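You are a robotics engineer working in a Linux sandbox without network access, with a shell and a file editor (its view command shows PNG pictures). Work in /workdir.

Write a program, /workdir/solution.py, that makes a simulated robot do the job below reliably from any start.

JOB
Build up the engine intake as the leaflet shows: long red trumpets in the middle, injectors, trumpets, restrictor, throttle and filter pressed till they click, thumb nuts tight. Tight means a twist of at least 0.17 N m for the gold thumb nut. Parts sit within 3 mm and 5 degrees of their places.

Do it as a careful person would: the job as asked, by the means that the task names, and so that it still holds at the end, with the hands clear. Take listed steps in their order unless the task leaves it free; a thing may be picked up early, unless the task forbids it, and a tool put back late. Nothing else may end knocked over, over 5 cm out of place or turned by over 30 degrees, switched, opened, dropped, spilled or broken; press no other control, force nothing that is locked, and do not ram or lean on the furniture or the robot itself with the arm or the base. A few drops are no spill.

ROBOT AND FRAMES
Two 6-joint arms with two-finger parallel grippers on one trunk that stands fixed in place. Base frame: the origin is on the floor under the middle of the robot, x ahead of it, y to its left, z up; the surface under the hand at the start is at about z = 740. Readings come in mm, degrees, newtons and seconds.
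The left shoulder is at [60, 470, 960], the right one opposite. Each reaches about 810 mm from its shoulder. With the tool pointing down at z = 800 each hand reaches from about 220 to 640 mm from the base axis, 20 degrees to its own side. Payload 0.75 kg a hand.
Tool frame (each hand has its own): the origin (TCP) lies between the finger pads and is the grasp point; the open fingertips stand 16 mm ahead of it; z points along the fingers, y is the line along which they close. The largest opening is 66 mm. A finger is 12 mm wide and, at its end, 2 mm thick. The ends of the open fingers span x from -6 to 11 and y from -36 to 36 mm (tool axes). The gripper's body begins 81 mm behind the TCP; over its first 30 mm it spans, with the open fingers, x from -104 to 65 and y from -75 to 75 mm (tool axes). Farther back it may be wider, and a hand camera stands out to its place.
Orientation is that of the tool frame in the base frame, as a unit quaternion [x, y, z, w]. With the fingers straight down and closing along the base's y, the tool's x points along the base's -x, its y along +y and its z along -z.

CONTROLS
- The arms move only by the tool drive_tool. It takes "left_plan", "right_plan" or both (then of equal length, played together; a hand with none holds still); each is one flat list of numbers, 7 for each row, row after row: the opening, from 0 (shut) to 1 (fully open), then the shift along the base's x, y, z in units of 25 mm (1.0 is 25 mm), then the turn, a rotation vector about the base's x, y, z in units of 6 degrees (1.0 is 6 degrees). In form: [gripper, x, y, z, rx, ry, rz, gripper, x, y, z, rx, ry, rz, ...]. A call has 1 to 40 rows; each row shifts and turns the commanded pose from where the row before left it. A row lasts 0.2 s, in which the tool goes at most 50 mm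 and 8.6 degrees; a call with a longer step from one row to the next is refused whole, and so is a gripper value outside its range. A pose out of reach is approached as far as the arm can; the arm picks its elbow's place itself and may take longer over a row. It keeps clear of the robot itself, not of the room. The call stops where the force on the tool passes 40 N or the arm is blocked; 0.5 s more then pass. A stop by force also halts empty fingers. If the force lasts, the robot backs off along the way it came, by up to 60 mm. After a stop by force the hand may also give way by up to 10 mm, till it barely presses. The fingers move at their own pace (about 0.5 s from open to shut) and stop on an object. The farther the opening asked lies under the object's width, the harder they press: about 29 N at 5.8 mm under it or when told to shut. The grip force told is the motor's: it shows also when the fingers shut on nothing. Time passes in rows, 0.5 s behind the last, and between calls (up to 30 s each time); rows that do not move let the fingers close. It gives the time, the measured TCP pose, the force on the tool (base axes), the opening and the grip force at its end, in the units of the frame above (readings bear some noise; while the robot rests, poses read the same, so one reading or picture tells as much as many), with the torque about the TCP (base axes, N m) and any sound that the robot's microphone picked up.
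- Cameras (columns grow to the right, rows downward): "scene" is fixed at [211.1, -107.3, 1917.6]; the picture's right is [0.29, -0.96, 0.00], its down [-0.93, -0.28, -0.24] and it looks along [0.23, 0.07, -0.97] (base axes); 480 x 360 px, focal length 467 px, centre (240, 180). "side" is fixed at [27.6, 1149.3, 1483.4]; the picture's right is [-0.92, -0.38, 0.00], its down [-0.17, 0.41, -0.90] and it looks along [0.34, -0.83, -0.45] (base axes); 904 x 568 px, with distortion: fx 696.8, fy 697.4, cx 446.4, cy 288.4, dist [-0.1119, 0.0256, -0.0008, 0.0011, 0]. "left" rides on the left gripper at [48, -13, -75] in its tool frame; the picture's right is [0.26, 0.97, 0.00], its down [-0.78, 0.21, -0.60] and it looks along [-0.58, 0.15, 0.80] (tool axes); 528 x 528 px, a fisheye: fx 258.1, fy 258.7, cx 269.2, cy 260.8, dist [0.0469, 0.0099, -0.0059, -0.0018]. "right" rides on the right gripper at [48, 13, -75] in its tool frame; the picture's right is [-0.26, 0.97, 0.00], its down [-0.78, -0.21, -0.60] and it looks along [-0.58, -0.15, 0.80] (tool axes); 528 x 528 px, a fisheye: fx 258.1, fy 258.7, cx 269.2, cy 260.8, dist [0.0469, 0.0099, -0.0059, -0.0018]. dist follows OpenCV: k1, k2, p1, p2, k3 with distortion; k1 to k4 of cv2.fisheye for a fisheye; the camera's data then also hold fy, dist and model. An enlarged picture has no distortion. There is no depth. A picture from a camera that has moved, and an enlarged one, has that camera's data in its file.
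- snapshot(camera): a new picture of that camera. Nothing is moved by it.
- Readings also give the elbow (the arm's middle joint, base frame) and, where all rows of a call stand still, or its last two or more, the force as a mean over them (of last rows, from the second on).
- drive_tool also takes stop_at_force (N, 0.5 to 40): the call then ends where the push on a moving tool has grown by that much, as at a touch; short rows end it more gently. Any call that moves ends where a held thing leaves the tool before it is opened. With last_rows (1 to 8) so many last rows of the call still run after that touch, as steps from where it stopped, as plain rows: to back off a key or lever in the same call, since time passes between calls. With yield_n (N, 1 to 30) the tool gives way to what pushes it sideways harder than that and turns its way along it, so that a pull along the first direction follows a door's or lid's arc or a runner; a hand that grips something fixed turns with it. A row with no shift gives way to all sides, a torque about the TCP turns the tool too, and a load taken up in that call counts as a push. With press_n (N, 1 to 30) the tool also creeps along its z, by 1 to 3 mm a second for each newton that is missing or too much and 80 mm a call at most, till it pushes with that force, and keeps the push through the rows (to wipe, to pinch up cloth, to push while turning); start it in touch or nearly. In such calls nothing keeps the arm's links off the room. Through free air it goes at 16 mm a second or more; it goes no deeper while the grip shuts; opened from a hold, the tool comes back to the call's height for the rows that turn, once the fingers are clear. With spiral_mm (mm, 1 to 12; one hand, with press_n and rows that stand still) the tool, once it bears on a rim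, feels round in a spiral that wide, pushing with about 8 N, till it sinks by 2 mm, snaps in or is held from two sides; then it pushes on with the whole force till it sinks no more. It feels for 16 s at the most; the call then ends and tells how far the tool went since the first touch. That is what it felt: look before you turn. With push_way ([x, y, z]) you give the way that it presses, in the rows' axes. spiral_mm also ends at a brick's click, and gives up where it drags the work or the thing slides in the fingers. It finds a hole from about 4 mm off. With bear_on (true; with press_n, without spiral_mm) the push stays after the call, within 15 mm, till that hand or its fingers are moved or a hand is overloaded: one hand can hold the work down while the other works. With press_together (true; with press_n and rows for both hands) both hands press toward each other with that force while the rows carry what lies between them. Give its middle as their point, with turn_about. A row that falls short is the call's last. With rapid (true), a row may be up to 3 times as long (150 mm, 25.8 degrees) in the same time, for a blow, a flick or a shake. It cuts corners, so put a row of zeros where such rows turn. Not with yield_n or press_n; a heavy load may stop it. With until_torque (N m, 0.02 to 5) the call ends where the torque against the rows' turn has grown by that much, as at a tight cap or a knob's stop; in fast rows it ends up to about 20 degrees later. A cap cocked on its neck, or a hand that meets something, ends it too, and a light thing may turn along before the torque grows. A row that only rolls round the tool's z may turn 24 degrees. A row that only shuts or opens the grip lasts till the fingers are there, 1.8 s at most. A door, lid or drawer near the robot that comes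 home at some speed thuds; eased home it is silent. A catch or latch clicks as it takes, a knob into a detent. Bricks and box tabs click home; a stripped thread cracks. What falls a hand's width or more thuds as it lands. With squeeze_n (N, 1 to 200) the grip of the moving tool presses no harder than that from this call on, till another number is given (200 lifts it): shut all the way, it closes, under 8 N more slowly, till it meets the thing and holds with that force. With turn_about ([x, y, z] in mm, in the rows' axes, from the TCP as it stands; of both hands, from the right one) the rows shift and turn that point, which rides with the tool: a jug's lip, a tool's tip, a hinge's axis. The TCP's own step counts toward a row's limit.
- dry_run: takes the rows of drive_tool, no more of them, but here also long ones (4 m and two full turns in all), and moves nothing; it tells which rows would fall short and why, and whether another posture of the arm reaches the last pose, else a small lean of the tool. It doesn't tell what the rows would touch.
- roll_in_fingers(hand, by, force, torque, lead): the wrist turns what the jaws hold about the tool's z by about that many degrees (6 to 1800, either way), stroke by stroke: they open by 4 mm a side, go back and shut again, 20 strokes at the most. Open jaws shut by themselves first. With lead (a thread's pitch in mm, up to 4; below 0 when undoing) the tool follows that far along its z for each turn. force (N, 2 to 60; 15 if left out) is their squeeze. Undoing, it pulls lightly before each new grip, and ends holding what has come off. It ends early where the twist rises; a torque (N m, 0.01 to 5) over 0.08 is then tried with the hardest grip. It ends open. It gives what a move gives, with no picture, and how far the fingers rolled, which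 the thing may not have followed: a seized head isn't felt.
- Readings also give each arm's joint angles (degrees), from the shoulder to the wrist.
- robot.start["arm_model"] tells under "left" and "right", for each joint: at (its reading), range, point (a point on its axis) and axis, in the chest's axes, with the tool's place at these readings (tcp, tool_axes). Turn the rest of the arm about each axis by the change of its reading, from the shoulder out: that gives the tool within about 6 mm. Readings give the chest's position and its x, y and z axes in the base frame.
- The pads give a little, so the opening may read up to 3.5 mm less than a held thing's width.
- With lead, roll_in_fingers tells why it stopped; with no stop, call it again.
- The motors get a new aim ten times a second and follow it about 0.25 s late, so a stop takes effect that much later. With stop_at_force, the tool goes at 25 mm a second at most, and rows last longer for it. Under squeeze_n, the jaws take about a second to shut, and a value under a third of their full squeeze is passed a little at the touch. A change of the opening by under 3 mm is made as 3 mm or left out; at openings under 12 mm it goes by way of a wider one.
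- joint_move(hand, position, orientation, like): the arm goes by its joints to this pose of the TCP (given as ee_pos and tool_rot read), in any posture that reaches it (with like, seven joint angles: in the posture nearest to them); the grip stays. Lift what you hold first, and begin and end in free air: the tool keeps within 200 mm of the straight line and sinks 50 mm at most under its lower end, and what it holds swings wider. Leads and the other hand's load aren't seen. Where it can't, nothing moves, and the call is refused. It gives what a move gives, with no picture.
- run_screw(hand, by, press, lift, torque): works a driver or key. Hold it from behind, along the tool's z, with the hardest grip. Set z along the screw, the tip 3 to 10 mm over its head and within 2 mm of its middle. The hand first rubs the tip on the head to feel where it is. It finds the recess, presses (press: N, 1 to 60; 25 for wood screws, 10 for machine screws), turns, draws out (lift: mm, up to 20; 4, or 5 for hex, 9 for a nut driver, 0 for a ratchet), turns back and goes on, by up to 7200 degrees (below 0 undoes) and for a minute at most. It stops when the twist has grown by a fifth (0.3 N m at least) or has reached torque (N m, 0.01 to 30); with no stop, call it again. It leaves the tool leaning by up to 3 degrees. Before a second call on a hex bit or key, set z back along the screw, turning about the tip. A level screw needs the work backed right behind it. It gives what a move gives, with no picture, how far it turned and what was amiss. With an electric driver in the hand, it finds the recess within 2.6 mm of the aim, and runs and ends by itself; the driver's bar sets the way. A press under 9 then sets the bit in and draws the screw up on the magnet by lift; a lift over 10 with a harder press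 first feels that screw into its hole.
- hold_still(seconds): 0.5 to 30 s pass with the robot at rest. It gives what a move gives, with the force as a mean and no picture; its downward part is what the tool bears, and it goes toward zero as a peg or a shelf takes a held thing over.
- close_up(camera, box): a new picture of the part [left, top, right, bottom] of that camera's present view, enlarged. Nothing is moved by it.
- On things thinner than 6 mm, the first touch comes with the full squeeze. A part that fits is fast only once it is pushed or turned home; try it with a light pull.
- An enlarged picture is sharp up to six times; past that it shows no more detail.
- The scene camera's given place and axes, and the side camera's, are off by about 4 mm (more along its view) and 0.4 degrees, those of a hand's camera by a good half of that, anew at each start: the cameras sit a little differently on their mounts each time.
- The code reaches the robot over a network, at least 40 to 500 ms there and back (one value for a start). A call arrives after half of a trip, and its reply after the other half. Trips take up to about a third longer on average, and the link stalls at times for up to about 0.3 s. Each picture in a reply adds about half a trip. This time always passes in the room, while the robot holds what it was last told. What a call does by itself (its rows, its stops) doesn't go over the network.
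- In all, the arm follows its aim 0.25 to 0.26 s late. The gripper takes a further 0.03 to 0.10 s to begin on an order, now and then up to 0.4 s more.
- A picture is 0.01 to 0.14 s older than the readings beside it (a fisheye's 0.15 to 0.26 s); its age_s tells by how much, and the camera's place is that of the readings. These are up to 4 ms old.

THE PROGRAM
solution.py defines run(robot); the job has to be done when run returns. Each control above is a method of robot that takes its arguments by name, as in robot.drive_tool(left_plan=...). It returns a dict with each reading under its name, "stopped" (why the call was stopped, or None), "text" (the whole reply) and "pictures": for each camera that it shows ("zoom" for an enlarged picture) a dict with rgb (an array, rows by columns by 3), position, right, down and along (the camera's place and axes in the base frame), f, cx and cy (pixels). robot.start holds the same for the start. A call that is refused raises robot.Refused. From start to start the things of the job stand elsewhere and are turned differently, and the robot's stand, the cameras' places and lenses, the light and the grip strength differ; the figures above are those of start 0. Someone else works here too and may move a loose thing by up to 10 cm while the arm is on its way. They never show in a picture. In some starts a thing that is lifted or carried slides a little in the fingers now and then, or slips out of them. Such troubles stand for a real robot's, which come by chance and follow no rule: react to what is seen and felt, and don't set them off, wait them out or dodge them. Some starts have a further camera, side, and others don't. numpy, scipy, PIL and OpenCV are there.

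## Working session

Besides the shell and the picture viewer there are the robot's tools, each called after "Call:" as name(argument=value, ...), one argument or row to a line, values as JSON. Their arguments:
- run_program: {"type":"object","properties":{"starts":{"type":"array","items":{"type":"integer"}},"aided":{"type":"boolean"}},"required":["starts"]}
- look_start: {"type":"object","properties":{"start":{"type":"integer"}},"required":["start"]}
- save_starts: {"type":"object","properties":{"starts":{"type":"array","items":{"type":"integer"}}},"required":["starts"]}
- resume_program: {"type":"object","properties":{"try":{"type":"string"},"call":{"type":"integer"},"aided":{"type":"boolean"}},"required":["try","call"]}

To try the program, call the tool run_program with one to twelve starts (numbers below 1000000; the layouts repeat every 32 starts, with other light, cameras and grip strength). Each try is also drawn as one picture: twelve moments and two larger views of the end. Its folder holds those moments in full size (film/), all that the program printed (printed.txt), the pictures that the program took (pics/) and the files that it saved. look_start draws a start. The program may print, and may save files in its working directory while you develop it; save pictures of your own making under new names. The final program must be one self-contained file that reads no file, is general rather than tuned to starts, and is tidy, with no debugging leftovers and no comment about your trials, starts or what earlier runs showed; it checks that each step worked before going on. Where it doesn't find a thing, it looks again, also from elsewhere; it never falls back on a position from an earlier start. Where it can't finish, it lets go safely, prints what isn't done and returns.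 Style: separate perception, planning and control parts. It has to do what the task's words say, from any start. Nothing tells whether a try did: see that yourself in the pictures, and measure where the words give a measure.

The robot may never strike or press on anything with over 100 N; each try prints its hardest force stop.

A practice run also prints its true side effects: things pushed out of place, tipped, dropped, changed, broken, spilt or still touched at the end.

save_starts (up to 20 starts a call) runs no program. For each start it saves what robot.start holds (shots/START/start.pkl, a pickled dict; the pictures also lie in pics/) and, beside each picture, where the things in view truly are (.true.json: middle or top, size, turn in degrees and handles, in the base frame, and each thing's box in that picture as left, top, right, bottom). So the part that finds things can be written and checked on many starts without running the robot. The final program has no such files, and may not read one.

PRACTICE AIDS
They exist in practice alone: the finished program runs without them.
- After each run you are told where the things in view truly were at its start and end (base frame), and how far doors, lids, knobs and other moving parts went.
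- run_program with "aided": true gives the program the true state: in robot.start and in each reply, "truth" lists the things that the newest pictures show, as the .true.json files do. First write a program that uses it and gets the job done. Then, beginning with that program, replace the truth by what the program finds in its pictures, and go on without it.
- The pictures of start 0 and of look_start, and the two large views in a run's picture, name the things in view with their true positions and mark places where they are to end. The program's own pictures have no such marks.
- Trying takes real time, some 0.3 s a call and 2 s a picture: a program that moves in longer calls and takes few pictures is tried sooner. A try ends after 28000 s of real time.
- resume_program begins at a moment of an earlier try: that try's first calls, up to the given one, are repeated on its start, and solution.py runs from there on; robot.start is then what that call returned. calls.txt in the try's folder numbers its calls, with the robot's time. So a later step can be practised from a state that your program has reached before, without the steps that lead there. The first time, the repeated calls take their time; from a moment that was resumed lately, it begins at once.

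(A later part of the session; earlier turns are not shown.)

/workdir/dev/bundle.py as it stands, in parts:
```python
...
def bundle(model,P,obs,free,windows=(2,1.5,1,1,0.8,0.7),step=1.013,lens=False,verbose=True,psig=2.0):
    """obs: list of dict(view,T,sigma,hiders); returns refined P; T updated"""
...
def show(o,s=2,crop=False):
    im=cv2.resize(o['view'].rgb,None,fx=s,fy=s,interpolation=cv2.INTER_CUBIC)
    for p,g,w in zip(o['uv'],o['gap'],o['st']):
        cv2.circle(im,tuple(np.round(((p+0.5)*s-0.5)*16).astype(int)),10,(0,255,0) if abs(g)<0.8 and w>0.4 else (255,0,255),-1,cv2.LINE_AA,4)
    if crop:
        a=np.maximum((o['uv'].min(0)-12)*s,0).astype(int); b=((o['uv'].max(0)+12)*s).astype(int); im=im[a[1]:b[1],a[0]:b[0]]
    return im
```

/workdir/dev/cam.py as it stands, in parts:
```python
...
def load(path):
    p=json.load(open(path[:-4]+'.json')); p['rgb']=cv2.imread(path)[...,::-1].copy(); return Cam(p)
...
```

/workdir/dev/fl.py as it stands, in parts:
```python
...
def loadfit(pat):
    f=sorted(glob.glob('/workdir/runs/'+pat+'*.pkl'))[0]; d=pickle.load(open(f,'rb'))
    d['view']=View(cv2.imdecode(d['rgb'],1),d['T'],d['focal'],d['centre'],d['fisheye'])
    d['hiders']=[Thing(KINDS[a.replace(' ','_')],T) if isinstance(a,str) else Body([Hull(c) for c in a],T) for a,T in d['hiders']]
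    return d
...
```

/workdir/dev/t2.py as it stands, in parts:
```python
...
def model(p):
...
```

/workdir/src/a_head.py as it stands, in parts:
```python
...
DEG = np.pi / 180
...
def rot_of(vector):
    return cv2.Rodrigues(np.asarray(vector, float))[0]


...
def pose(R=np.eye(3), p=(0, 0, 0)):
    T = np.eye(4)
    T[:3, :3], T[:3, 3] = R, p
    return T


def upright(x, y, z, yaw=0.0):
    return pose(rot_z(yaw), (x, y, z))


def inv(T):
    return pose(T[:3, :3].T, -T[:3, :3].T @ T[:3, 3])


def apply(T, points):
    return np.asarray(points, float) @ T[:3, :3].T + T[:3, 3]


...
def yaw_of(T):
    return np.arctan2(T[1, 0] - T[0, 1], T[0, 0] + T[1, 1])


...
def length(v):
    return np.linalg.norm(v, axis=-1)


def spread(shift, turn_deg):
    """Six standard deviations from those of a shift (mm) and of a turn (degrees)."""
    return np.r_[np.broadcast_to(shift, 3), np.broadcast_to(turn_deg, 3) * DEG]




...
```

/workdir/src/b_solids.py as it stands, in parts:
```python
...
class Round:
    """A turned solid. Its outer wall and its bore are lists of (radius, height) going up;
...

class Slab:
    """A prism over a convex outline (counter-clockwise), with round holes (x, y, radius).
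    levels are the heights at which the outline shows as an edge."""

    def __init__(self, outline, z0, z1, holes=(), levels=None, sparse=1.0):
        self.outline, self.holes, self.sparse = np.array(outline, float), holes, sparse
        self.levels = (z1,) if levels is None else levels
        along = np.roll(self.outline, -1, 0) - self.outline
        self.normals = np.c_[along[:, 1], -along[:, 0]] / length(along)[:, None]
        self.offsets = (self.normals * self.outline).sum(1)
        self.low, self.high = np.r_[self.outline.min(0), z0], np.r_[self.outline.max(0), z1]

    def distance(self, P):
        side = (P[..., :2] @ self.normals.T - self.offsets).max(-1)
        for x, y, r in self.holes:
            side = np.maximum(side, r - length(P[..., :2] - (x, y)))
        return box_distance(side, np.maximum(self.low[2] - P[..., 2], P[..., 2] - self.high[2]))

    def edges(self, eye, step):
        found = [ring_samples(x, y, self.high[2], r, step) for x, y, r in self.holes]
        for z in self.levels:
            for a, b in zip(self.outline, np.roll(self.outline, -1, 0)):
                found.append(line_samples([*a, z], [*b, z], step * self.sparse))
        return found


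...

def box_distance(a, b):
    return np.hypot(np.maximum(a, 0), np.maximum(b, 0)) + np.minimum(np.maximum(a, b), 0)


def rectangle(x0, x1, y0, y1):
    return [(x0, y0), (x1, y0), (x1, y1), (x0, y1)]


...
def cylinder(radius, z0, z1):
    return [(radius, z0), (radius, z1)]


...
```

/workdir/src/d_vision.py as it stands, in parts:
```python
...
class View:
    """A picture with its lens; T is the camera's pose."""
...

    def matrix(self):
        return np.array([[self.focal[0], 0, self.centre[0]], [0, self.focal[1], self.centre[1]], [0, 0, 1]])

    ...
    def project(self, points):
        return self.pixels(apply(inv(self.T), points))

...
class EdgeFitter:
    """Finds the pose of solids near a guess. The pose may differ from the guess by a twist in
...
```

```bash
cd /workdir && cat dev/vis.py dev/bundle.py && ls runs/011_start0/fits | tr '\n' ' ' && ls runs/012_start0 runs/012_start0/keep && cat runs/012_start0/log.txt | cut -c1-220 && ls start0/pics shots/0/pics
```

```text
import sys,glob,pickle,time
sys.path.insert(0,'/workdir/dev')
from an import sheet,plot,perr,Cam,load,tri
import kin
for f in sorted(glob.glob('/workdir/src/*.py')): exec(compile(open(f).read(),f,'exec'))
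np.set_printoptions(precision=2,suppress=True,linewidth=200)
def draw(view,fitter,fit,im=None,s=2,col=(255,0,255)):
    if im is None: im=cv2.resize(view.rgb,None,fx=s,fy=s,interpolation=cv2.INTER_CUBIC)
    if not hasattr(fitter,'points') or len(fitter.points)<1: return im
    uv,n,_=fitter.image(fit.twist); gap,st=fitter.offsets(uv,n,0.8)
    for p,g,w in zip(uv,gap,st):
        cv2.circle(im,tuple(np.round(((p+0.5)*s-0.5)*16).astype(int)),14,(0,255,0) if abs(g)<0.8 and w>0.4 else col,-1,cv2.LINE_AA,4)
    return im
from vis import *
def allpts(solids,eye,step):
    f=[e for s in solids for e in s.edges(eye,step)]
    return np.vstack([a for a,b in f]),np.vstack([b for a,b in f])
def bundle(model,P,obs,free,windows=(2,1.5,1,1,0.8,0.7),step=1.013,lens=False,verbose=True,psig=2.0):
    """obs: list of dict(view,T,sigma,hiders); returns refined P; T updated"""
    P=dict(P); n=len(free); P0=dict(P)
    for w in windows:
        m=n+(4 if lens else 0)
        H=np.eye(m)/psig**2; b=np.zeros(m); b[:n]=[(P0[k]-P[k])/psig**2 for k in free]; keep=[]; sup=[]
        S=model(P); Sd=[model({**P,k:P[k]+1e-5}) for k in free]
        for o in obs:
            v,T=o['view'],o['T']; eye=v.T[:3,3]; e=apply(inv(T),eye); st=o.get('step',step); o.setdefault('T0',T.copy())
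            X,D=allpts(S,e,st); W=apply(T,X); ok=v.contains(v.project(W)); ok[ok]=unhidden(W[ok],eye,[Body(S,T)]+o.get('hiders',[]))
            if ok.sum()<10: continue
            X,D=X[ok],D[ok]; uv=v.project(apply(T,X)); a=v.project(apply(T,X+.1*D))-uv; nn=np.c_[a[:,1],-a[:,0]]/length(a)[:,None]
            F=EdgeFitter(v,S,T,np.ones(6)); gap,s=F.offsets(uv,nn,w)
            cols=[]
            for Sk in Sd:
                Xk=allpts(Sk,e,st)[0]
                cols.append(((v.project(apply(T,Xk[ok]))-uv)*nn).sum(1)*1e5 if len(Xk)==len(ok) else np.zeros(len(uv)))
            if lens:
                z=1.0*(v.fisheye is not None); r=(uv-v.centre)/v.focal
                cols+=[z*nn[:,0],z*nn[:,1],z*(r*nn).sum(1),z*(r*nn).sum(1)*(r*r).sum(1)*2.58]
            Jp=np.array(cols).T.reshape(len(uv),m)
            Jt=np.array([((v.project(apply(T@nudge(t*1e-5),X))-uv)*nn).sum(1)*1e5 for t in np.eye(6)]).T
            wt=s/(1+(gap/(0.7*w))**2)**2/w**2*0.3
            pr=np.diag(1/o['sigma']**2); A=Jt.T@(wt[:,None]*Jt)+pr; B=Jt.T@(wt[:,None]*Jp); g=Jt.T@(wt*gap)-pr@twist_of(inv(o['T0'])@T)
            Ai=np.linalg.inv(A); H+=Jp.T@(wt[:,None]*Jp)-B.T@Ai@B; b+=Jp.T@(wt*gap)-B.T@Ai@g; keep.append((o,Ai,B,g))
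            sup.append(np.mean(s*np.exp(-.5*(gap/.8)**2))); o['uv'],o['gap'],o['st']=uv,gap,s
        d=np.linalg.solve(H,b)
        for k,x in zip(free,d): P[k]+=x
        for o,Ai,B,g in keep:
            o['T']=o['T']@nudge(Ai@(g-B@d))
            v=o['view']
            if lens and v.fisheye is not None: v.centre=v.centre+d[n:n+2]; v.focal=v.focal+d[n+2]; v.fisheye=v.fisheye+[d[n+3]*0.01,0,0,0]
        if verbose: print('w',w,'support %.3f'%np.mean(sup))
    sd=np.sqrt(np.diag(np.linalg.inv(H)))
    print(', '.join('%s=%.2f(%.2f)'%(k,P[k],s) for k,s in zip(free,sd)))
    return P
def show(o,s=2,crop=False):
    im=cv2.resize(o['view'].rgb,None,fx=s,fy=s,interpolation=cv2.INTER_CUBIC)
    for p,g,w in zip(o['uv'],o['gap'],o['st']):
        cv2.circle(im,tuple(np.round(((p+0.5)*s-0.5)*16).astype(int)),10,(0,255,0) if abs(g)<0.8 and w>0.4 else (255,0,255),-1,cv2.LINE_AA,4)
    if crop:
        a=np.maximum((o['uv'].min(0)-12)*s,0).astype(int); b=((o['uv'].max(0)+12)*s).astype(int); im=im[a[1]:b[1],a[0]:b[0]]
    return im
0013_001_jig.jpg 0013_001_jig.pkl 0015_002_jig.jpg 0015_002_jig.pkl 0017_003_jig.jpg 0017_003_jig.pkl 0019_004_jig.jpg 0019_004_jig.pkl 0021_005_jig.jpg 0021_005_jig.pkl 0023_006_jig.jpg 0023_006_jig.pkl 0025_007_jig.jpg 0025_007_jig.pkl 0028_008_jig.jpg 0028_008_jig.pkl 0030_009_jig.jpg 0030_009_jig.pkl 0032_010_jig.jpg 0032_010_jig.pkl 0034_011_jig.jpg 0034_011_jig.pkl 0036_012_jig.jpg 0036_012_jig.pkl 0038_013_jig.jpg 0038_013_jig.pkl 0040_014_jig.jpg 0040_014_jig.pkl 0046_015_injector.jpg 0046_015_injector.pkl 0051_016_injector.jpg 0051_016_injector.pkl 0053_017_injector.jpg 0053_017_injector.pkl 0056_018_pillar.jpg 0056_018_pillar.pkl 0061_019_pillar.jpg 0061_019_pillar.pkl 0065_020_pillar.jpg 0065_020_pillar.pkl 0068_021_thumb_nut.jpg 0068_021_thumb_nut.pkl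 0071_022_thumb_nut.jpg 0071_022_thumb_nut.pkl 0076_023_thumb_nut.jpg 0076_023_thumb_nut.pkl 0080_024_plenum_cover.jpg 0080_024_plenum_cover.pkl 0083_025_plenum_cover.jpg 0083_025_plenum_cover.pkl 0085_026_plenum_cover.jpg 0085_026_plenum_cover.pkl 0092_027_fuel_rail.jpg 0092_027_fuel_rail.pkl 0096_028_fuel_rail.jpg 0096_028_fuel_rail.pkl 0103_029_fuel_rail.jpg 0103_029_fuel_rail.pkl 0112_030_short_trumpet.jpg 0112_030_short_trumpet.pkl 0115_031_short_trumpet.jpg 0115_031_short_trumpet.pkl 0123_032_short_trumpet.jpg 0123_032_short_trumpet.pkl 0131_033_long_trumpet.jpg 0131_033_long_trumpet.pkl 0139_034_long_trumpet.jpg 0139_034_long_trumpet.pkl 0147_035_long_trumpet.jpg 0147_035_long_trumpet.pkl 0152_036_restrictor.jpg 0152_036_restrictor.pkl 0155_037_restrictor.jpg 0155_037_restrictor.pkl 0160_038_restrictor.jpg 0160_038_restrictor.pkl 0163_039_throttle.jpg 0163_039_throttle.pkl 0168_040_throttle.jpg 0168_040_throttle.pkl 0171_041_throttle.jpg 0171_041_throttle.pkl 0178_042_air_filter.jpg 0178_042_air_filter.pkl 0180_043_air_filter.jpg 0180_043_air_filter.pkl 0182_044_air_filter.jpg 0182_044_air_filter.pkl runs/012_start0:
calls.pkl
calls.txt
film
film.png
fits
keep
log.txt
pics
printed.txt
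solution.py

runs/012_start0/keep:
0050_held.pkl
0050_held.png
0057_hover.pkl
0057_hover.png
0059_pressed.pkl
0059_pressed.png
0065_done.pkl
0065_done.png
0078_held.pkl
0078_held.png
0087_hover.pkl
0087_hover.png
0091_pressed.pkl
0091_pressed.png
0097_done.pkl
0097_done.png
  42    0.0 plan [np.float64(3.4), np.float64(10.6)] 0.1s
  42    0.0    left lean 45 pick 1 place -6
  44  102.6   fit injector sup 0.40 n 210 [-2.42  0.74 -1.16  0.03 -0.06  0.16] 0.2s
  45  105.1 err [0.58 0.02 2.58]
  46  106.3 err [-0.19 -0.28  0.8 ]
  46  106.3 open pinch [-170.64  137.75   39.74] head 1.3 lean 45.0 roll 0.1 F [-4.1  7.7  5.3] M [ 0.13 -0.05  0.25] open 27.9 0.1
  47  107.6 shut pinch [-170.75  136.97   39.67] head 1.5 lean 44.7 roll 0.1 F [-3.8  7.2  3.9] M [ 0.   -0.05 -0.09] open 14.9 29.1
  48  109.5 lifted pinch [-171.23  135.86   82.73] head 1.0 lean 44.6 roll -0.1 F [ 0.4  0.1 -8.1] M [-0.11  0.05 -0.24] open 14.9 29.1
  49  109.5   fit injector sup 0.30 n 331 [ 4.35  0.04  2.52  0.5  -1.92  1.18] 0.1s
  52  112.8   fit injector sup 0.30 n 323 [-0.01  0.01  0.42 -0.03  0.42  0.14] 0.1s
  53  112.8   fit jig sup 0.81 n 551 [ 0.02 -0.09 -0.29 -0.05 -0.03 -0.  ] 0.6s
  56  118.7 hover True [ 0.55  0.23 14.58  0.13  0.03  0.28]
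  58  125.3   ! drive_tool {'press_n': 25, 'push_way': [0, 0, -1], 'spiral_mm': 3} stopped in row 5 (left hand): it sank and bears again, or is held from two sides; the commanded pose is now the measured one ['the left t
  58  125.3 spiral part-goal [-0.86  0.39 -4.19 -0.17 -2.5   1.48] F [-3.1  7.5  1.2] M [-0.23 -0.17 -0.32] open 14.9
  60  127.3 rest part-goal [-0.98  0.48 -4.22 -0.05 -2.39  1.52] F [-3.4  6.5  0.9] M [-0.23 -0.18 -0.33] open 14.9
  61  127.3   fit injector sup 0.29 n 323 [-0.64 -0.12  0.31  0.63 -0.59  0.07] 0.1s
  62  129.2 open part-goal [-1.32  0.6  -4.44 -0.   -2.24  1.41] F [-2.7  5.1  1.5] M [-0.08  0.02 -0.23] open 29.8
  63  131.0 after lift [ 2.17 -1.41  3.6 ]
  64  131.0   fit injector sup 0.40 n 198 [-1.46  0.36  1.4   0.   -0.83 -0.26] 0.2s
  65  131.0 plan [np.float64(4.9), np.float64(3.7)] 0.1s
  65  131.0    right lean 45 pick 13 place 6
  67  139.4   fit injector sup 0.00 n 0 [0. 0. 0. 0. 0. 0.] 0.0s
  68  141.0 err [ -0.92  -1.58 218.39]
  74  147.4 err [ -0.92  -2.08 218.89]
  74  147.4 open pinch [-162.14   80.93  258.98] head 13.0 lean 44.9 roll 0.2 F [ 4.1 12.3  1.3] M [-0.14  0.12 -0.17] open 27.9 0.1
  75  148.6 shut pinch [-162.04   80.83  259.08] head 13.0 lean 44.9 roll 0.2 F [ 3.4  8.7 -0.7] M [-0.03  0.03 -0.04] open 0.0 22.8
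  76  150.5 lifted pinch [-162.36   80.47  315.76] head 12.9 lean 45.8 roll 1.5 F [ -6.6 -17.3  -5.6] M [ 0.23 -0.26  0.24] open 0.0 23.5
  77  150.5   fit injector sup 0.00 n 0 [0. 0. 0. 0. 0. 0.] 0.0s
  80  153.2   fit injector sup 0.00 n 0 [0. 0. 0. 0. 0. 0.] 0.0s
  81  153.2   fit jig sup 0.85 n 529 [ 0.37  0.47  0.18 -0.18 -0.07 -0.11] 0.5s
  86  161.8 hover True [-2.2  -1.97 14.54 -0.48  0.63 -0.57]
  88  164.9 press part-goal [-2.23 -0.57 -8.54 -0.35  0.64 -0.39] F [2.4 4.2 4.1] M [-0.19  0.18 -0.19] open 0.0
  89  167.4 press part-goal [  1.4    0.49 -50.7   -0.06   0.07  -0.54] F [0.6 2.  4.9] M [-0.16  0.15 -0.23] open 0.0
  90  169.3 press part-goal [  3.46   3.79 -74.14   0.65  -0.28  -0.76] F [1.  2.7 6.4] M [-0.04  0.24 -0.24] open 0.0
  92  171.2 rest part-goal [  2.64   3.75 -74.68   0.64  -0.13  -0.76] F [0.9 2.6 5.8] M [ 0.02  0.29 -0.18] open 0.0
  93  171.2   fit injector sup 0.00 n 0 [0. 0. 0. 0. 0. 0.] 0.0s
  94  173.1 open part-goal [  3.99   3.63 -74.62   0.61  -0.4   -0.66] F [0.4 0.9 6.2] M [ 0.07  0.28 -0.08] open 30.1
  95  175.0 after lift [-2.7  -2.72 -9.76]
  96  175.0   fit injector sup 0.04 n 57 [-0.5  -0.05 -3.59  0.03 -0.45  0.  ] 0.1s
shots/0/pics:
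000_left.json
000_left.png
000_left.true.json
000_right.json
000_right.png
000_right.true.json
000_scene.json
000_scene.png
000_scene.true.json
000_side.json
000_side.png
000_side.true.json

start0/pics:
000_left.json
000_left.png
000_right.json
000_right.png
000_scene.json
000_scene.png
000_side.json
000_side.png
```

View /workdir/start0/pics/000_side.png

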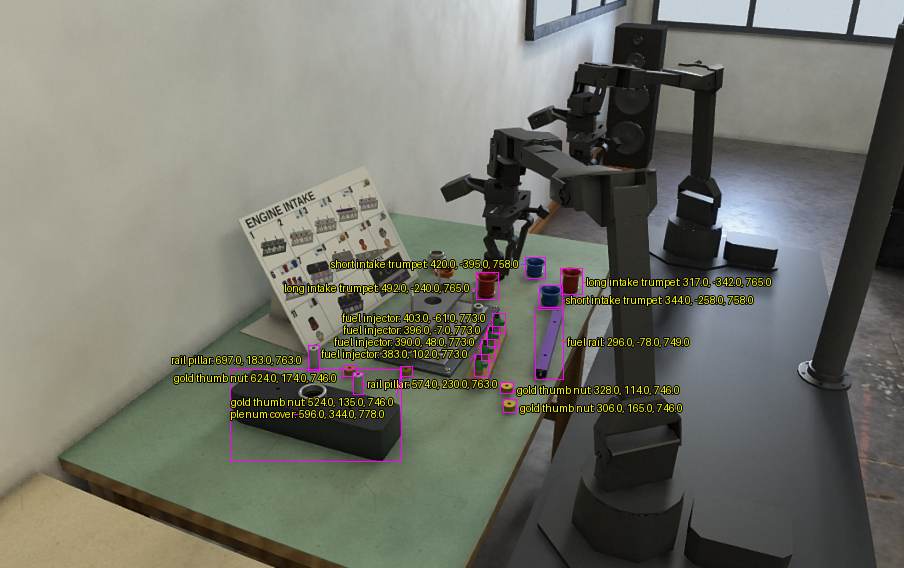

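```bash
cd /workdir/dev && cat > t9.py <<'EOF'
from fl import *
ims=[]
for n in ['0068','0071','0076','0152','0155','0160','0163','0168','0171']:
    d=loadfit('011_start0/fits/'+n); im=d['view'].rgb; im=(255*(im/255.)**0.75).astype(np.uint8); ims.append(cv2.resize(im,(400,400),interpolation=cv2.INTER_AREA))
W=np.vstack([np.hstack(ims[i:i+3]) for i in (0,3,6)]); cv2.imwrite('/workdir/tmp/a.png',W[...,::-1])
EOF
python t9.py
```

```text
(no output)
```

View /workdir/tmp/a.png

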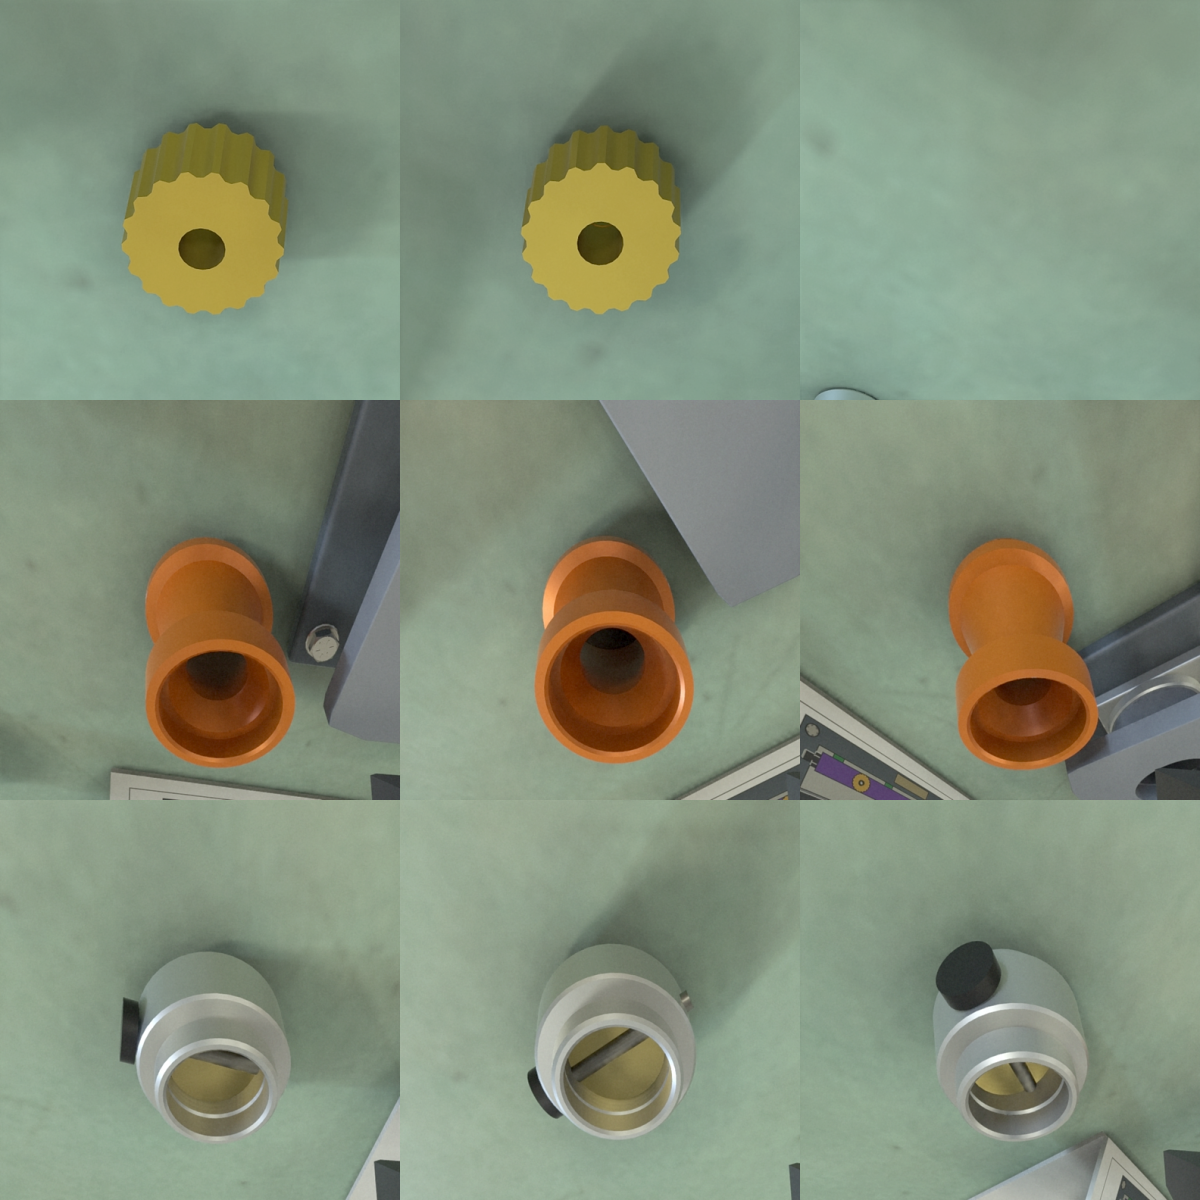

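```bash
cd /workdir/dev && cat > t10.py <<'EOF'
from fl import *
from bundle import *
def run(names,model,P,free,zs=1.5,yaw=None):
    obs=[]
    for n in names:
        d=loadfit(n); T=upright(*d['fit'][:2,3],740,yaw_of(d['fit']) if yaw is None else yaw)
        f=EdgeFitter(d['view'],model(P),T,spread((2,2,1),(.3,.3,0 if yaw is None else 15)),hiders=d['hiders']).run()
        obs.append(dict(view=d['view'],T=f.T,sigma=spread((2,2,zs),(.3,.3,0.01 if yaw is None else 5)),hiders=d['hiders'],step=0.813))
    P=bundle(model,P,obs,free,windows=(4,3,2,1.5,1,1),verbose=False)
    for o in obs: print(o['T'][:3,3],yaw_of(o['T'])/DEG)
    return [cv2.resize(show(o,2,True),(400,400),interpolation=cv2.INTER_AREA) for o in obs]
B='011_start0/fits/'
ims=[]
def restr(p): return [Round([(17.7,0),(17.7,p['z1']),(p['r1'],p['z1']),(p['r1'],p['z2']),(p['r2'],p['z2']),(p['r3'],p['z3']),(p['r4'],p['z4']),(p['r5'],p['z5']),(p['r5'],58)],[(14,0),(10,38),(p['r6'],50),(p['r6'],58)],[(p['r5'],58-.6),(p['r6'],58-.6),(p['r1'],p['z2']-.5),(p['r5'],p['z5'])])]
P=dict(z1=8,z2=12,r1=21.5,r2=17,r3=13,z3=34,r4=13,z4=40,r5=21.5,z5=47,r6=18)
ims+=run([B+n for n in ('0152','0155','0160')],restr,P,list(P))
def thr(p): return [Round([(17.7,0),(17.7,p['z1']),(p['r1'],p['z1']),(p['r1'],p['z2']),(p['r2'],p['z2']),(p['r2'],p['z3'])],cylinder(p['r3'],0,p['z3']),[(p['r2'],p['z3']-.8),(p['r3'],p['z3']-.6),(p['r1'],p['z2']-1),(p['r1'],p['z1'])])]
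P=dict(z1=9,z2=30,r1=22.5,r2=17.7,r3=15,z3=40)
ims+=run([B+n for n in ('0163','0168','0171')],thr,P,list(P))
def fil(p): return [Round([(p['r0'],0),(p['r0'],p['z1']),(p['r1'],p['z1']),(p['r2'],p['z2']),(p['r3'],p['z2']),(p['r3'],p['z3']),(12,p['z3']+3)],rings=[(p['r0'],0),(p['r0'],p['z1']),(p['r3'],p['z3'])])]
P=dict(r0=28,z1=12,r1=27,r2=23,z2=51,r3=24,z3=60)
ims+=run([B+n for n in ('0178','0180','0182')],fil,P,list(P))
W=np.vstack([np.hstack(ims[i:i+3]) for i in (0,3,6)]); cv2.imwrite('/workdir/tmp/a.png',W[...,::-1])
EOF
python t10.py
```

```text
z1=8.00(2.00), z2=12.77(0.37), r1=21.57(0.17), r2=18.27(0.30), r3=13.13(0.89), z3=34.03(1.95), r4=13.00(2.00), z4=40.00(2.00), r5=21.57(0.16), z5=45.61(0.14), r6=17.95(0.15)
[ 594.9  -218.61  742.28] 0.000364378113530511
[ 596.01 -217.64  742.67] -7.184796567930543e-05
[ 595.44 -219.64  742.28] 5.874786364036019e-05
z1=10.73(1.06), z2=29.84(0.94), r1=22.83(0.21), r2=17.94(0.17), r3=14.86(0.14), z3=39.32(0.88)
[ 668.68 -345.24  739.69] -0.0010489090082096894
[ 669.69 -344.86  739.4 ] -0.013432187892766468
[ 668.72 -345.7   739.72] 0.01026918975423224
r0=28.22(0.15), z1=11.67(0.18), r1=27.30(0.17), r2=22.82(0.30), z2=50.98(1.99), r3=24.15(0.13), z3=59.46(0.34)
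[ 515.47 -343.81  741.79] 6.244754122763142e-05
[ 516.39 -343.32  742.03] 0.00030339929388391627
[ 515.65 -344.41  741.69] 0.00023525395573437016
```

View /workdir/tmp/a.png

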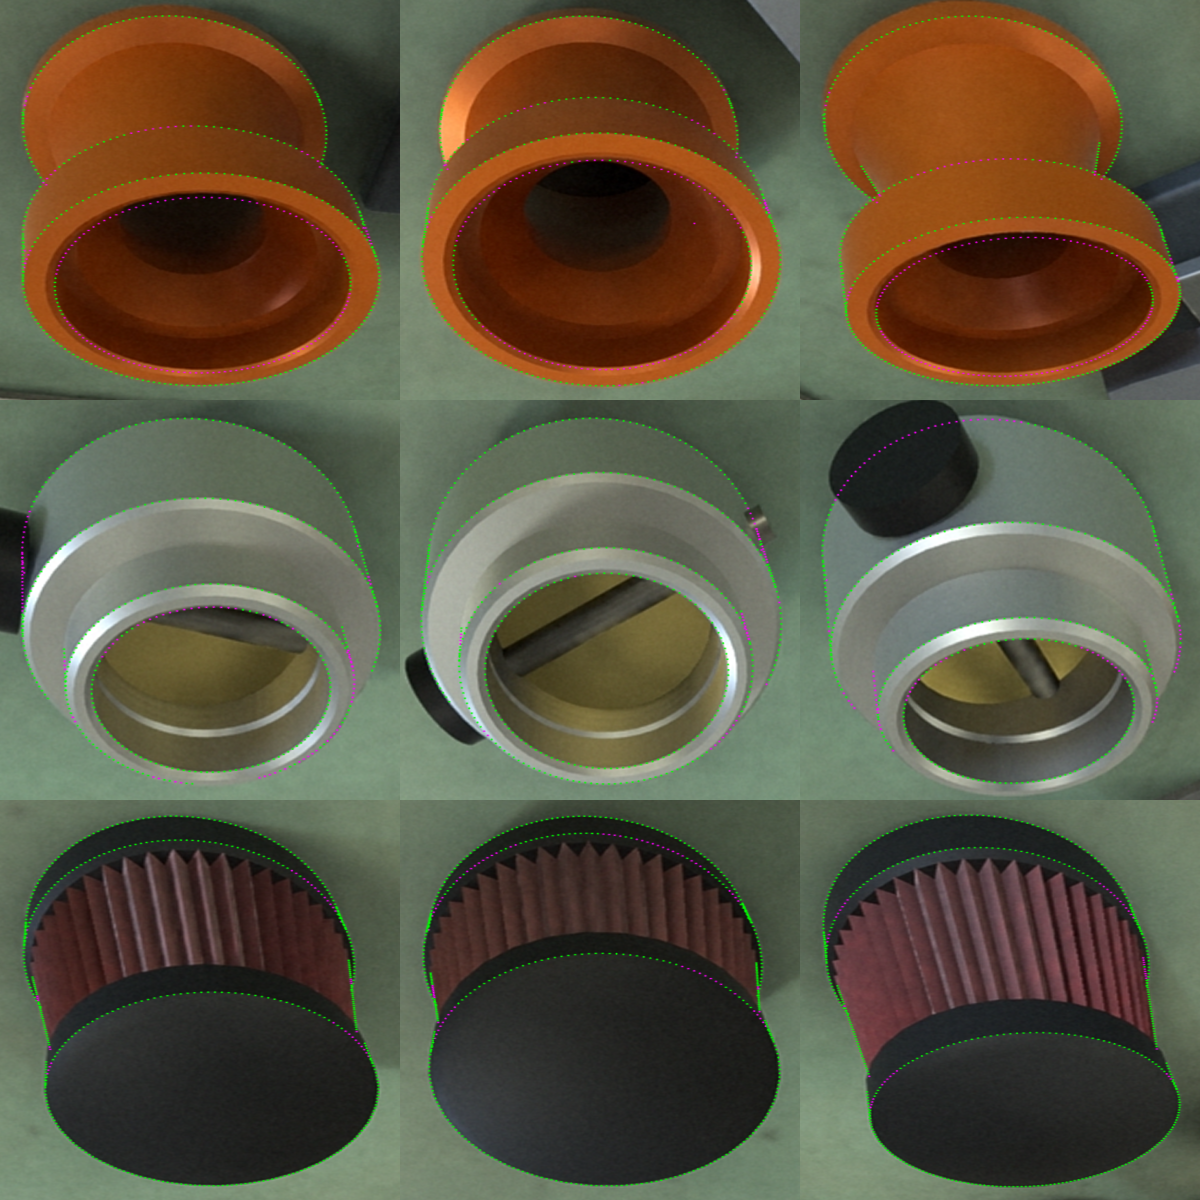

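```bash
cd /workdir/dev && cat > t11.py <<'EOF'
from fl import *
from bundle import *
B='011_start0/fits/'
# nut: polar unwrap about the hole
for n in ('0068','0071'):
    d=loadfit(B+n); v=d['view']
    S=[Round(cylinder(3.2,12.5,13),rings=[(3.2,13)],outline=False)]
    f=EdgeFitter(v,S,upright(*d['fit'][:2,3],740),spread((1.5,1.5,.01),(0,0,0))).run()
    a=np.arange(720)*np.pi/360; r=np.arange(2,13,.02)
    P=np.stack([r[None]*np.cos(a)[:,None],r[None]*np.sin(a)[:,None],13+0*r[None]*a[:,None]],-1)
    im=cv2.remap(v.rgb,v.project(apply(f.T,P)).astype(np.float32),None,cv2.INTER_LINEAR).astype(float)
    R=im[...,0]-im[...,2]*0.0; top=R[:,200:300].mean(); g=im[...,0]
    edge=np.array([r[300+np.argmax(row[300:]<top-22)] for row in g]); F=np.fft.rfft(edge)/360
    print(f.support,'mean',F[0].real/2,'ecc',abs(F[1]),'peaks',[(k,round(abs(F[k]),2)) for k in np.argsort(-abs(F))[1:5]],edge.min(),edge.max(),np.percentile(edge,[10,90]))
def run(names,model,P,free,zs=1.0,yaw=0.01,z=740):
    obs=[]
    for n in names:
        d=loadfit(n); T=upright(*d['fit'][:2,3],z,yaw_of(d['fit']))
        f=EdgeFitter(d['view'],model(P),T,spread((2,2,1),(.3,.3,yaw)),hiders=d['hiders']).run()
        obs.append(dict(view=d['view'],T=f.T,sigma=spread((2,2,zs),(.3,.3,yaw)),hiders=d['hiders'],step=0.813))
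    P=bundle(model,P,obs,free,windows=(4,3,2,1.5,1,1),verbose=False)
    for o in obs: print(o['T'][:3,3],yaw_of(o['T'])/DEG)
    return [cv2.resize(show(o,2,True),(300,300),interpolation=cv2.INTER_AREA) for o in obs]
ims=[]
for h,N in ((36,('0112','0115','0123')),(50,('0131','0139','0147'))):
    def tr(p): return [Round([(18.3,0),(18.3,p['z1']),(p['r1'],p['z1']),(p['r1'],p['z2']),(p['r2'],p['z2']),(p['r2'],h-14),(21.5,h-6),(p['r3'],h-2),(p['r3'],h)],[(16,0),(16,h-14),(19.5,h-4),(23.5,h)],[(p['r3'],h-p['d']),(p['r1'],p['z1'])])]
    P=dict(z1=8,z2=11,r1=21,r2=19,r3=26,d=0.5)
    ims+=run([B+n for n in N],tr,P,['z1','r1','r2','r3'])
def pil(p): return [Round(cylinder(p['r'],0,46),cylinder(3.3,0,46),[(p['r'],45.4),(p['h'],46),(p['r'],p['z0'])])]
ims+=run([B+n for n in ('0056','0061','0065')],pil,dict(r=9,h=3.3,z0=0.5),['r','h','z0'])
def inj(p): return [Round([(4.9,0),(4.9,9),(p['r0'],9),(p['r0'],p['z1']),(8,p['z1']),(8,p['z2']),(5.5,44),(p['r1'],44),(p['r1'],p['z3']),(3.5,53)],rings=[(8,p['z1']),(p['r1'],p['z3']),(p['r0'],9)]),Slab(rectangle(p['x'],-6,-p['y'],p['y']),p['c0'],p['c1'],levels=(p['c0'],p['c1']))]
P=dict(r0=7.6,z1=22,z2=40.5,r1=5,z3=51,x=-16,y=6,c0=28,c1=38)
ims+=run([B+n for n in ('0046','0051','0053')],inj,P,list(P),yaw=3,z=746.5)
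W=np.vstack([np.hstack(ims[i::3]) for i in range(3)]); cv2.imwrite('/workdir/tmp/a.png',W[...,::-1])
EOF
python t11.py
```

```text
0.5709903177651092 mean 10.952861111111119 ecc 0.11797732762725797 peaks [(np.int64(18), np.float64(0.45)), (np.int64(1), np.float64(0.12)), (np.int64(54), np.float64(0.04)), (np.int64(17), np.float64(0.04))] 10.440000000000008 11.500000000000009 [10.52 11.4 ]
0.5293984969450046 mean 10.961888888888897 ecc 0.10633478189083945 peaks [(np.int64(18), np.float64(0.45)), (np.int64(1), np.float64(0.11)), (np.int64(17), np.float64(0.05)), (np.int64(54), np.float64(0.04))] 10.440000000000008 11.480000000000008 [10.54 11.4 ]
z1=7.39(0.25), r1=20.91(0.14), r2=19.03(0.21), r3=25.99(0.14)
[ 425.2  -395.52  739.52] -6.605629291822478e-06
[ 425.36 -395.47  739.38] -0.00012238055582231607
[ 424.8  -395.46  739.77] 1.3854966706954953e-06
z1=7.53(0.33), r1=20.93(0.14), r2=18.98(0.13), r3=25.98(0.15)
[ 323.04 -342.14  739.59] 1.147175687670628e-05
[ 309.88 -351.98  740.76] 2.0479570757474203e-05
[ 321.72 -342.44  739.41] -2.502730082596281e-06
r=8.99(0.05), h=3.24(0.09), z0=1.27(0.32)
[580.11 230.7  738.25] -9.835884085129779e-05
[580.04 230.61 738.4 ] 9.256466320908402e-05
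[579.44 230.6  738.41] -3.9003310803141305e-06
r0=7.63(0.09), z1=22.30(0.38), z2=40.33(0.60), r1=4.96(0.04), z3=51.07(0.34), x=-15.78(0.10), y=5.91(0.06), c0=28.88(0.40), c1=37.82(0.36)
[393.11 103.49 746.43] 8.246780380380931
[392.96 103.54 746.69] 8.108490611618048
[390.46 102.94 747.59] 7.175867745396826
```

View /workdir/tmp/a.png

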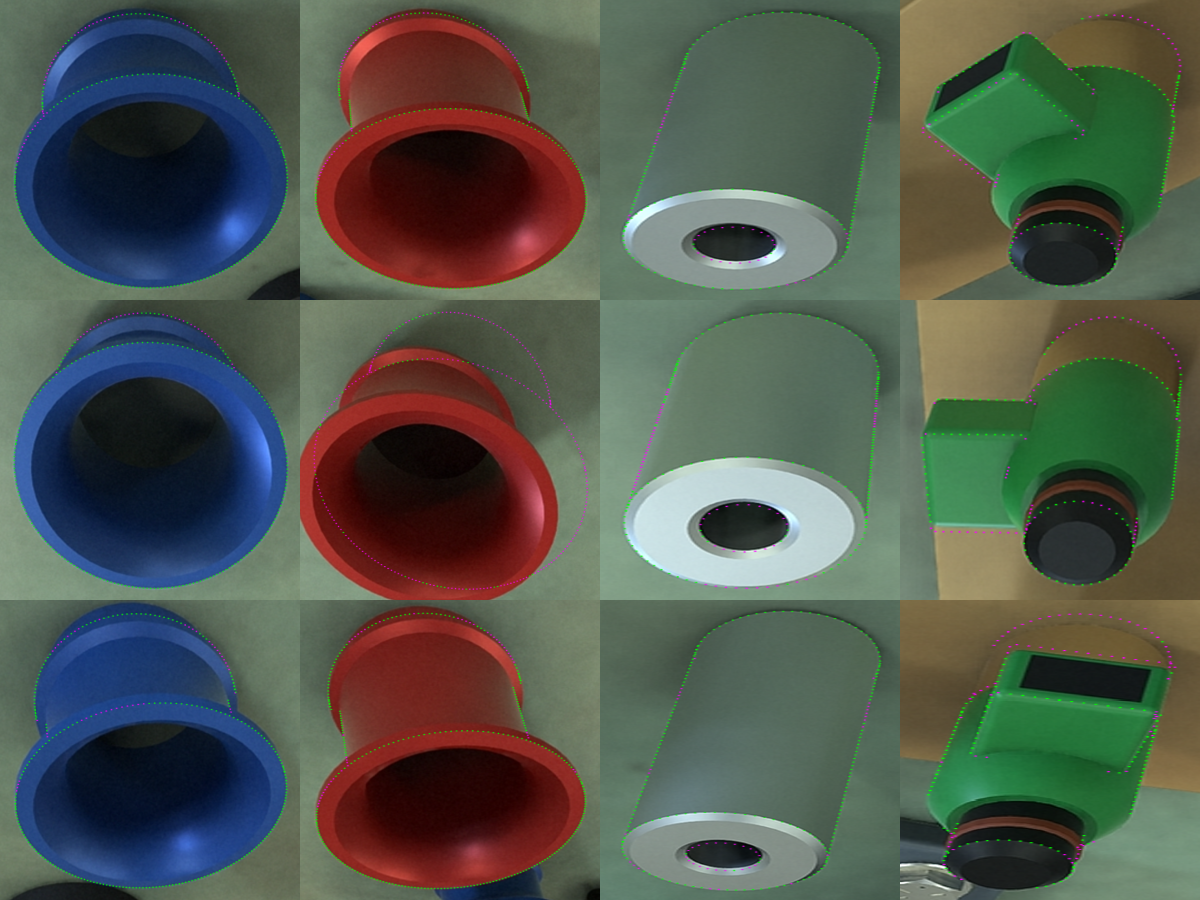

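```bash
cd /workdir && cp -r src src_v1 && python - <<'EOF'
import pickle
L=pickle.load(open('runs/012_start0/calls.pkl','rb'))
for n,name,kw,r in L:
    if n==58: print(list(r.keys())); print(r['text'][-900:])
    if n==89: print(r['text'][-600:])
EOF
python - <<'EOF'
import re
p='/workdir/src/b_solids.py'; s=open(p).read()
s=s.replace('''class Slab:''','''class Knurl(Round):
    """A round solid with a fluted rim and a hole."""

    def __init__(self, radius, depth, flutes, hole, z0, z1):
        super().__init__(cylinder(radius, z0, z1), cylinder(hole, z0, z1), [(hole, z1)], outline=False)
        self.radius, self.depth, self.flutes = radius, depth, flutes

    def distance(self, P):
        return super().distance(P) + self.depth * (length(P[..., :2]) > self.radius / 2)

    def edges(self, eye, step):
        a = np.linspace(0, 2 * np.pi, 7 * self.flutes, endpoint=False)
        rim = lambda a: (self.radius + self.depth * np.cos(self.flutes * a))[:, None] * np.c_[np.cos(a), np.sin(a)]
        along = np.c_[rim(a + 1e-3) - rim(a), np.zeros(len(a))]
        return super().edges(eye, step) + [(np.c_[rim(a), np.full(len(a), z)], along / length(along)[:, None])
                                           for z in self.wall[:, 1]]


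class Slab:''')
s=s.replace('''def box_distance(a, b):''','''class Laid:
    """A solid at a pose of its own within a thing."""

    def __init__(self, solid, T):
        self.solid, self.T = solid, T
        corners = apply(T, [solid.low, solid.high])
        self.low, self.high = corners.min(0), corners.max(0)

    def distance(self, P):
        return self.solid.distance(apply(inv(self.T), P))

    def edges(self, eye, step):
        return [(apply(self.T, points), tangents @ self.T[:3, :3].T)
                for points, tangents in self.solid.edges(apply(inv(self.T), eye), step)]


def box_distance(a, b):''')
open(p,'w').write(s)
p='/workdir/src/d_vision.py'; s=open(p).read()
s=s.replace('''    def matrix(self):''','''    def shrunk(self, factor):
        size = np.round(self.size * factor).astype(int)
        scale = size / self.size
        return View(cv2.resize(self.rgb, tuple(size), interpolation=cv2.INTER_AREA), self.T, self.focal * scale,
                    (self.centre + 0.5) * scale - 0.5, self.fisheye)

    def matrix(self):''')
open(p,'w').write(s)
EOF
cd dev && cat > t12.py <<'EOF'
from fl import *
from bundle import *
B='011_start0/fits/'
def thr(p): return [Round([(17.9,0),(17.9,10),(22.9,10),(22.9,29.5),(22,30.4),(17.9,30.4),(17.9,39.3),(17.2,40)],cylinder(14.9,0,40),[(17.9,39.3),(14.9,39.4),(22.9,29.5),(22.9,10.8)]),
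  Laid(Round(cylinder(p['r'],p['a'],p['b']),rings=[(p['r'],p['a']),(p['r'],p['b'])]),pose(rot_of((np.pi/2,0,0)),(0,0,p['z']))),
  Laid(Round(cylinder(p['s'],-p['e'],p['a']),rings=[(p['s'],-p['e'])]),pose(rot_of((np.pi/2,0,0)),(0,0,p['z'])))]
P=dict(r=8,a=23.5,b=28.5,z=20,s=2.3,e=26)
obs=[]
for n in ('0163','0168','0171'):
    d=loadfit(B+n); v=d['view'].shrunk(.6); T=upright(*d['fit'][:2,3],740)
    f=EdgeFitter(v,thr(P),T,spread((2,2,1),(.3,.3,25)),hiders=d['hiders']).run(); print(f.support,yaw_of(f.T)/DEG)
    obs.append(dict(view=d['view'],T=f.T,sigma=spread((2,2,1),(.3,.3,5)),hiders=d['hiders'],step=0.813))
P=bundle(thr,P,obs,list(P),windows=(6,4,3,2,1.5,1,1),verbose=False)
for o in obs: print(o['T'][:3,3],yaw_of(o['T'])/DEG)
ims=[cv2.resize(show(o,2,True),(300,300),interpolation=cv2.INTER_AREA) for o in obs]
def nut(p): return [Knurl(p['r'],.45,18,p['h'],p['z0'],13)]
P=dict(r=11,h=3.2,z0=2); obs=[]
for n in ('0068','0071'):
    d=loadfit(B+n); v=d['view'].shrunk(.5); T=upright(*d['fit'][:2,3],740)
    f=EdgeFitter(v,nut(P),T,spread((2,2,1),(.3,.3,5)),hiders=d['hiders']).run(); print(f.support,yaw_of(f.T)/DEG)
    obs.append(dict(view=d['view'],T=f.T,sigma=spread((2,2,1.5),(.3,.3,5)),hiders=d['hiders'],step=0.813))
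P=bundle(nut,P,obs,list(P),windows=(6,4,3,2,1.5,1,1),verbose=False)
for o in obs: print(o['T'][:3,3],yaw_of(o['T'])/DEG)
ims+=[cv2.resize(show(o,2,True),(300,300),interpolation=cv2.INTER_AREA) for o in obs]
cv2.imwrite('/workdir/tmp/a.png',np.hstack(ims)[...,::-1])
EOF
python t12.py
```

```text
['stopped', 'text', 'clock', 'left_ee_pos', 'left_tool_rot', 'left_force', 'left_mean force', 'left_moment', 'left_opening', 'left_grip_force', 'left_joint angles', 'left_elbow', 'right_ee_pos', 'right_tool_rot', 'right_force', 'right_mean force', 'right_moment', 'right_opening', 'right_grip_force', 'right_joint angles', 'right_elbow', "left joints allow a turn about the tool's z of", 'the left tool went since the first touch', 'chest position', 'chest axes', 'heard', 'stopped in row 5 (left hand)']
ean force: [-5.93, 6.91, 10.81]
left_moment: [-0.23, -0.17, -0.32]
left_opening: 14.9
left_grip_force: 29.2
left_joint angles: [56.6, 43.5, 0.0, 88.4, -69.4, 36.8, 104.4]
left_elbow: [197.1, 262.1, 1136.9]
right_ee_pos: [223.0, -681.1, 1090.6]
right_tool_rot: [0.37, 0.923, -0.039, 0.097]
right_force: [0.6, -1.0, 1.3]
right_mean force: [1.86, -1.84, 0.37]
right_moment: [0.16, 0.18, -0.02]
right_opening: 66.0
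right_grip_force: 0.0
right_joint angles: [-53.9, -25.0, 0.0, 109.4, 2.1, 83.8, -10.2]
right_elbow: [16.9, -410.9, 1257.0]
left joints allow a turn about the tool's z of: [280.0, -70.0]
the left tool went since the first touch: [-3.0, 0.1, -11.3]
chest position: [0.1, -0.0, 960.0]
chest axes: [[1.0, 0.0, -0.0001], [0.0, 1.0, 0.0], [0.0001, 0.0, 1.0]]
heard: snap
stopped in row 5 (left hand): it sank and bears again, or is held from two sides; the commanded pose is now the measured one
ft_grip_force: 0.1
left_joint angles: [56.6, 37.3, 0.0, 87.3, -62.7, 39.5, 96.0]
left_elbow: [186.2, 279.0, 1162.0]
right_ee_pos: [467.0, 4.4, 963.8]
right_tool_rot: [-0.059, 0.921, 0.033, 0.383]
right_force: [0.6, 2.0, 4.9]
right_mean force: [2.01, 3.5, 4.35]
right_moment: [-0.16, 0.15, -0.23]
right_opening: 0.0
right_grip_force: 22.6
right_joint angles: [59.5, 37.8, 0.0, 62.9, -42.0, 55.1, 69.3]
right_elbow: [176.9, -271.0, 1161.0]
right joints allow a turn about the tool's z of: [10.0, -10.0]
chest position: [-0.0, -0.0, 960.0]
chest axes: [[1.0, 0.0, 0.0], [0.0, 1.0, 0.0], [0.0, 0.0, 1.0]]
0.56117448203243 5.117157109361785
0.57988537732658 -9.896383644998245
0.5582214837229138 -0.4395390231253692
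r=8.23(0.22), a=23.62(0.17), b=28.37(0.22), z=19.74(0.22), s=2.42(0.13), e=25.79(0.43)
[ 669.34 -345.2   738.6 ] 5.260838268937422
[ 669.95 -345.25  738.29] -10.385182714706517
[ 669.06 -345.3   738.75] 0.255217359122403
0.6668975489206689 -0.49168568872124024
0.6822153179146256 -0.4740916458056849
r=11.00(0.09), h=3.31(0.04), z0=3.05(0.11)
[629.29 174.92 739.71] -0.4922251821754562
[629.74 175.17 739.88] -0.5060371914991562
```

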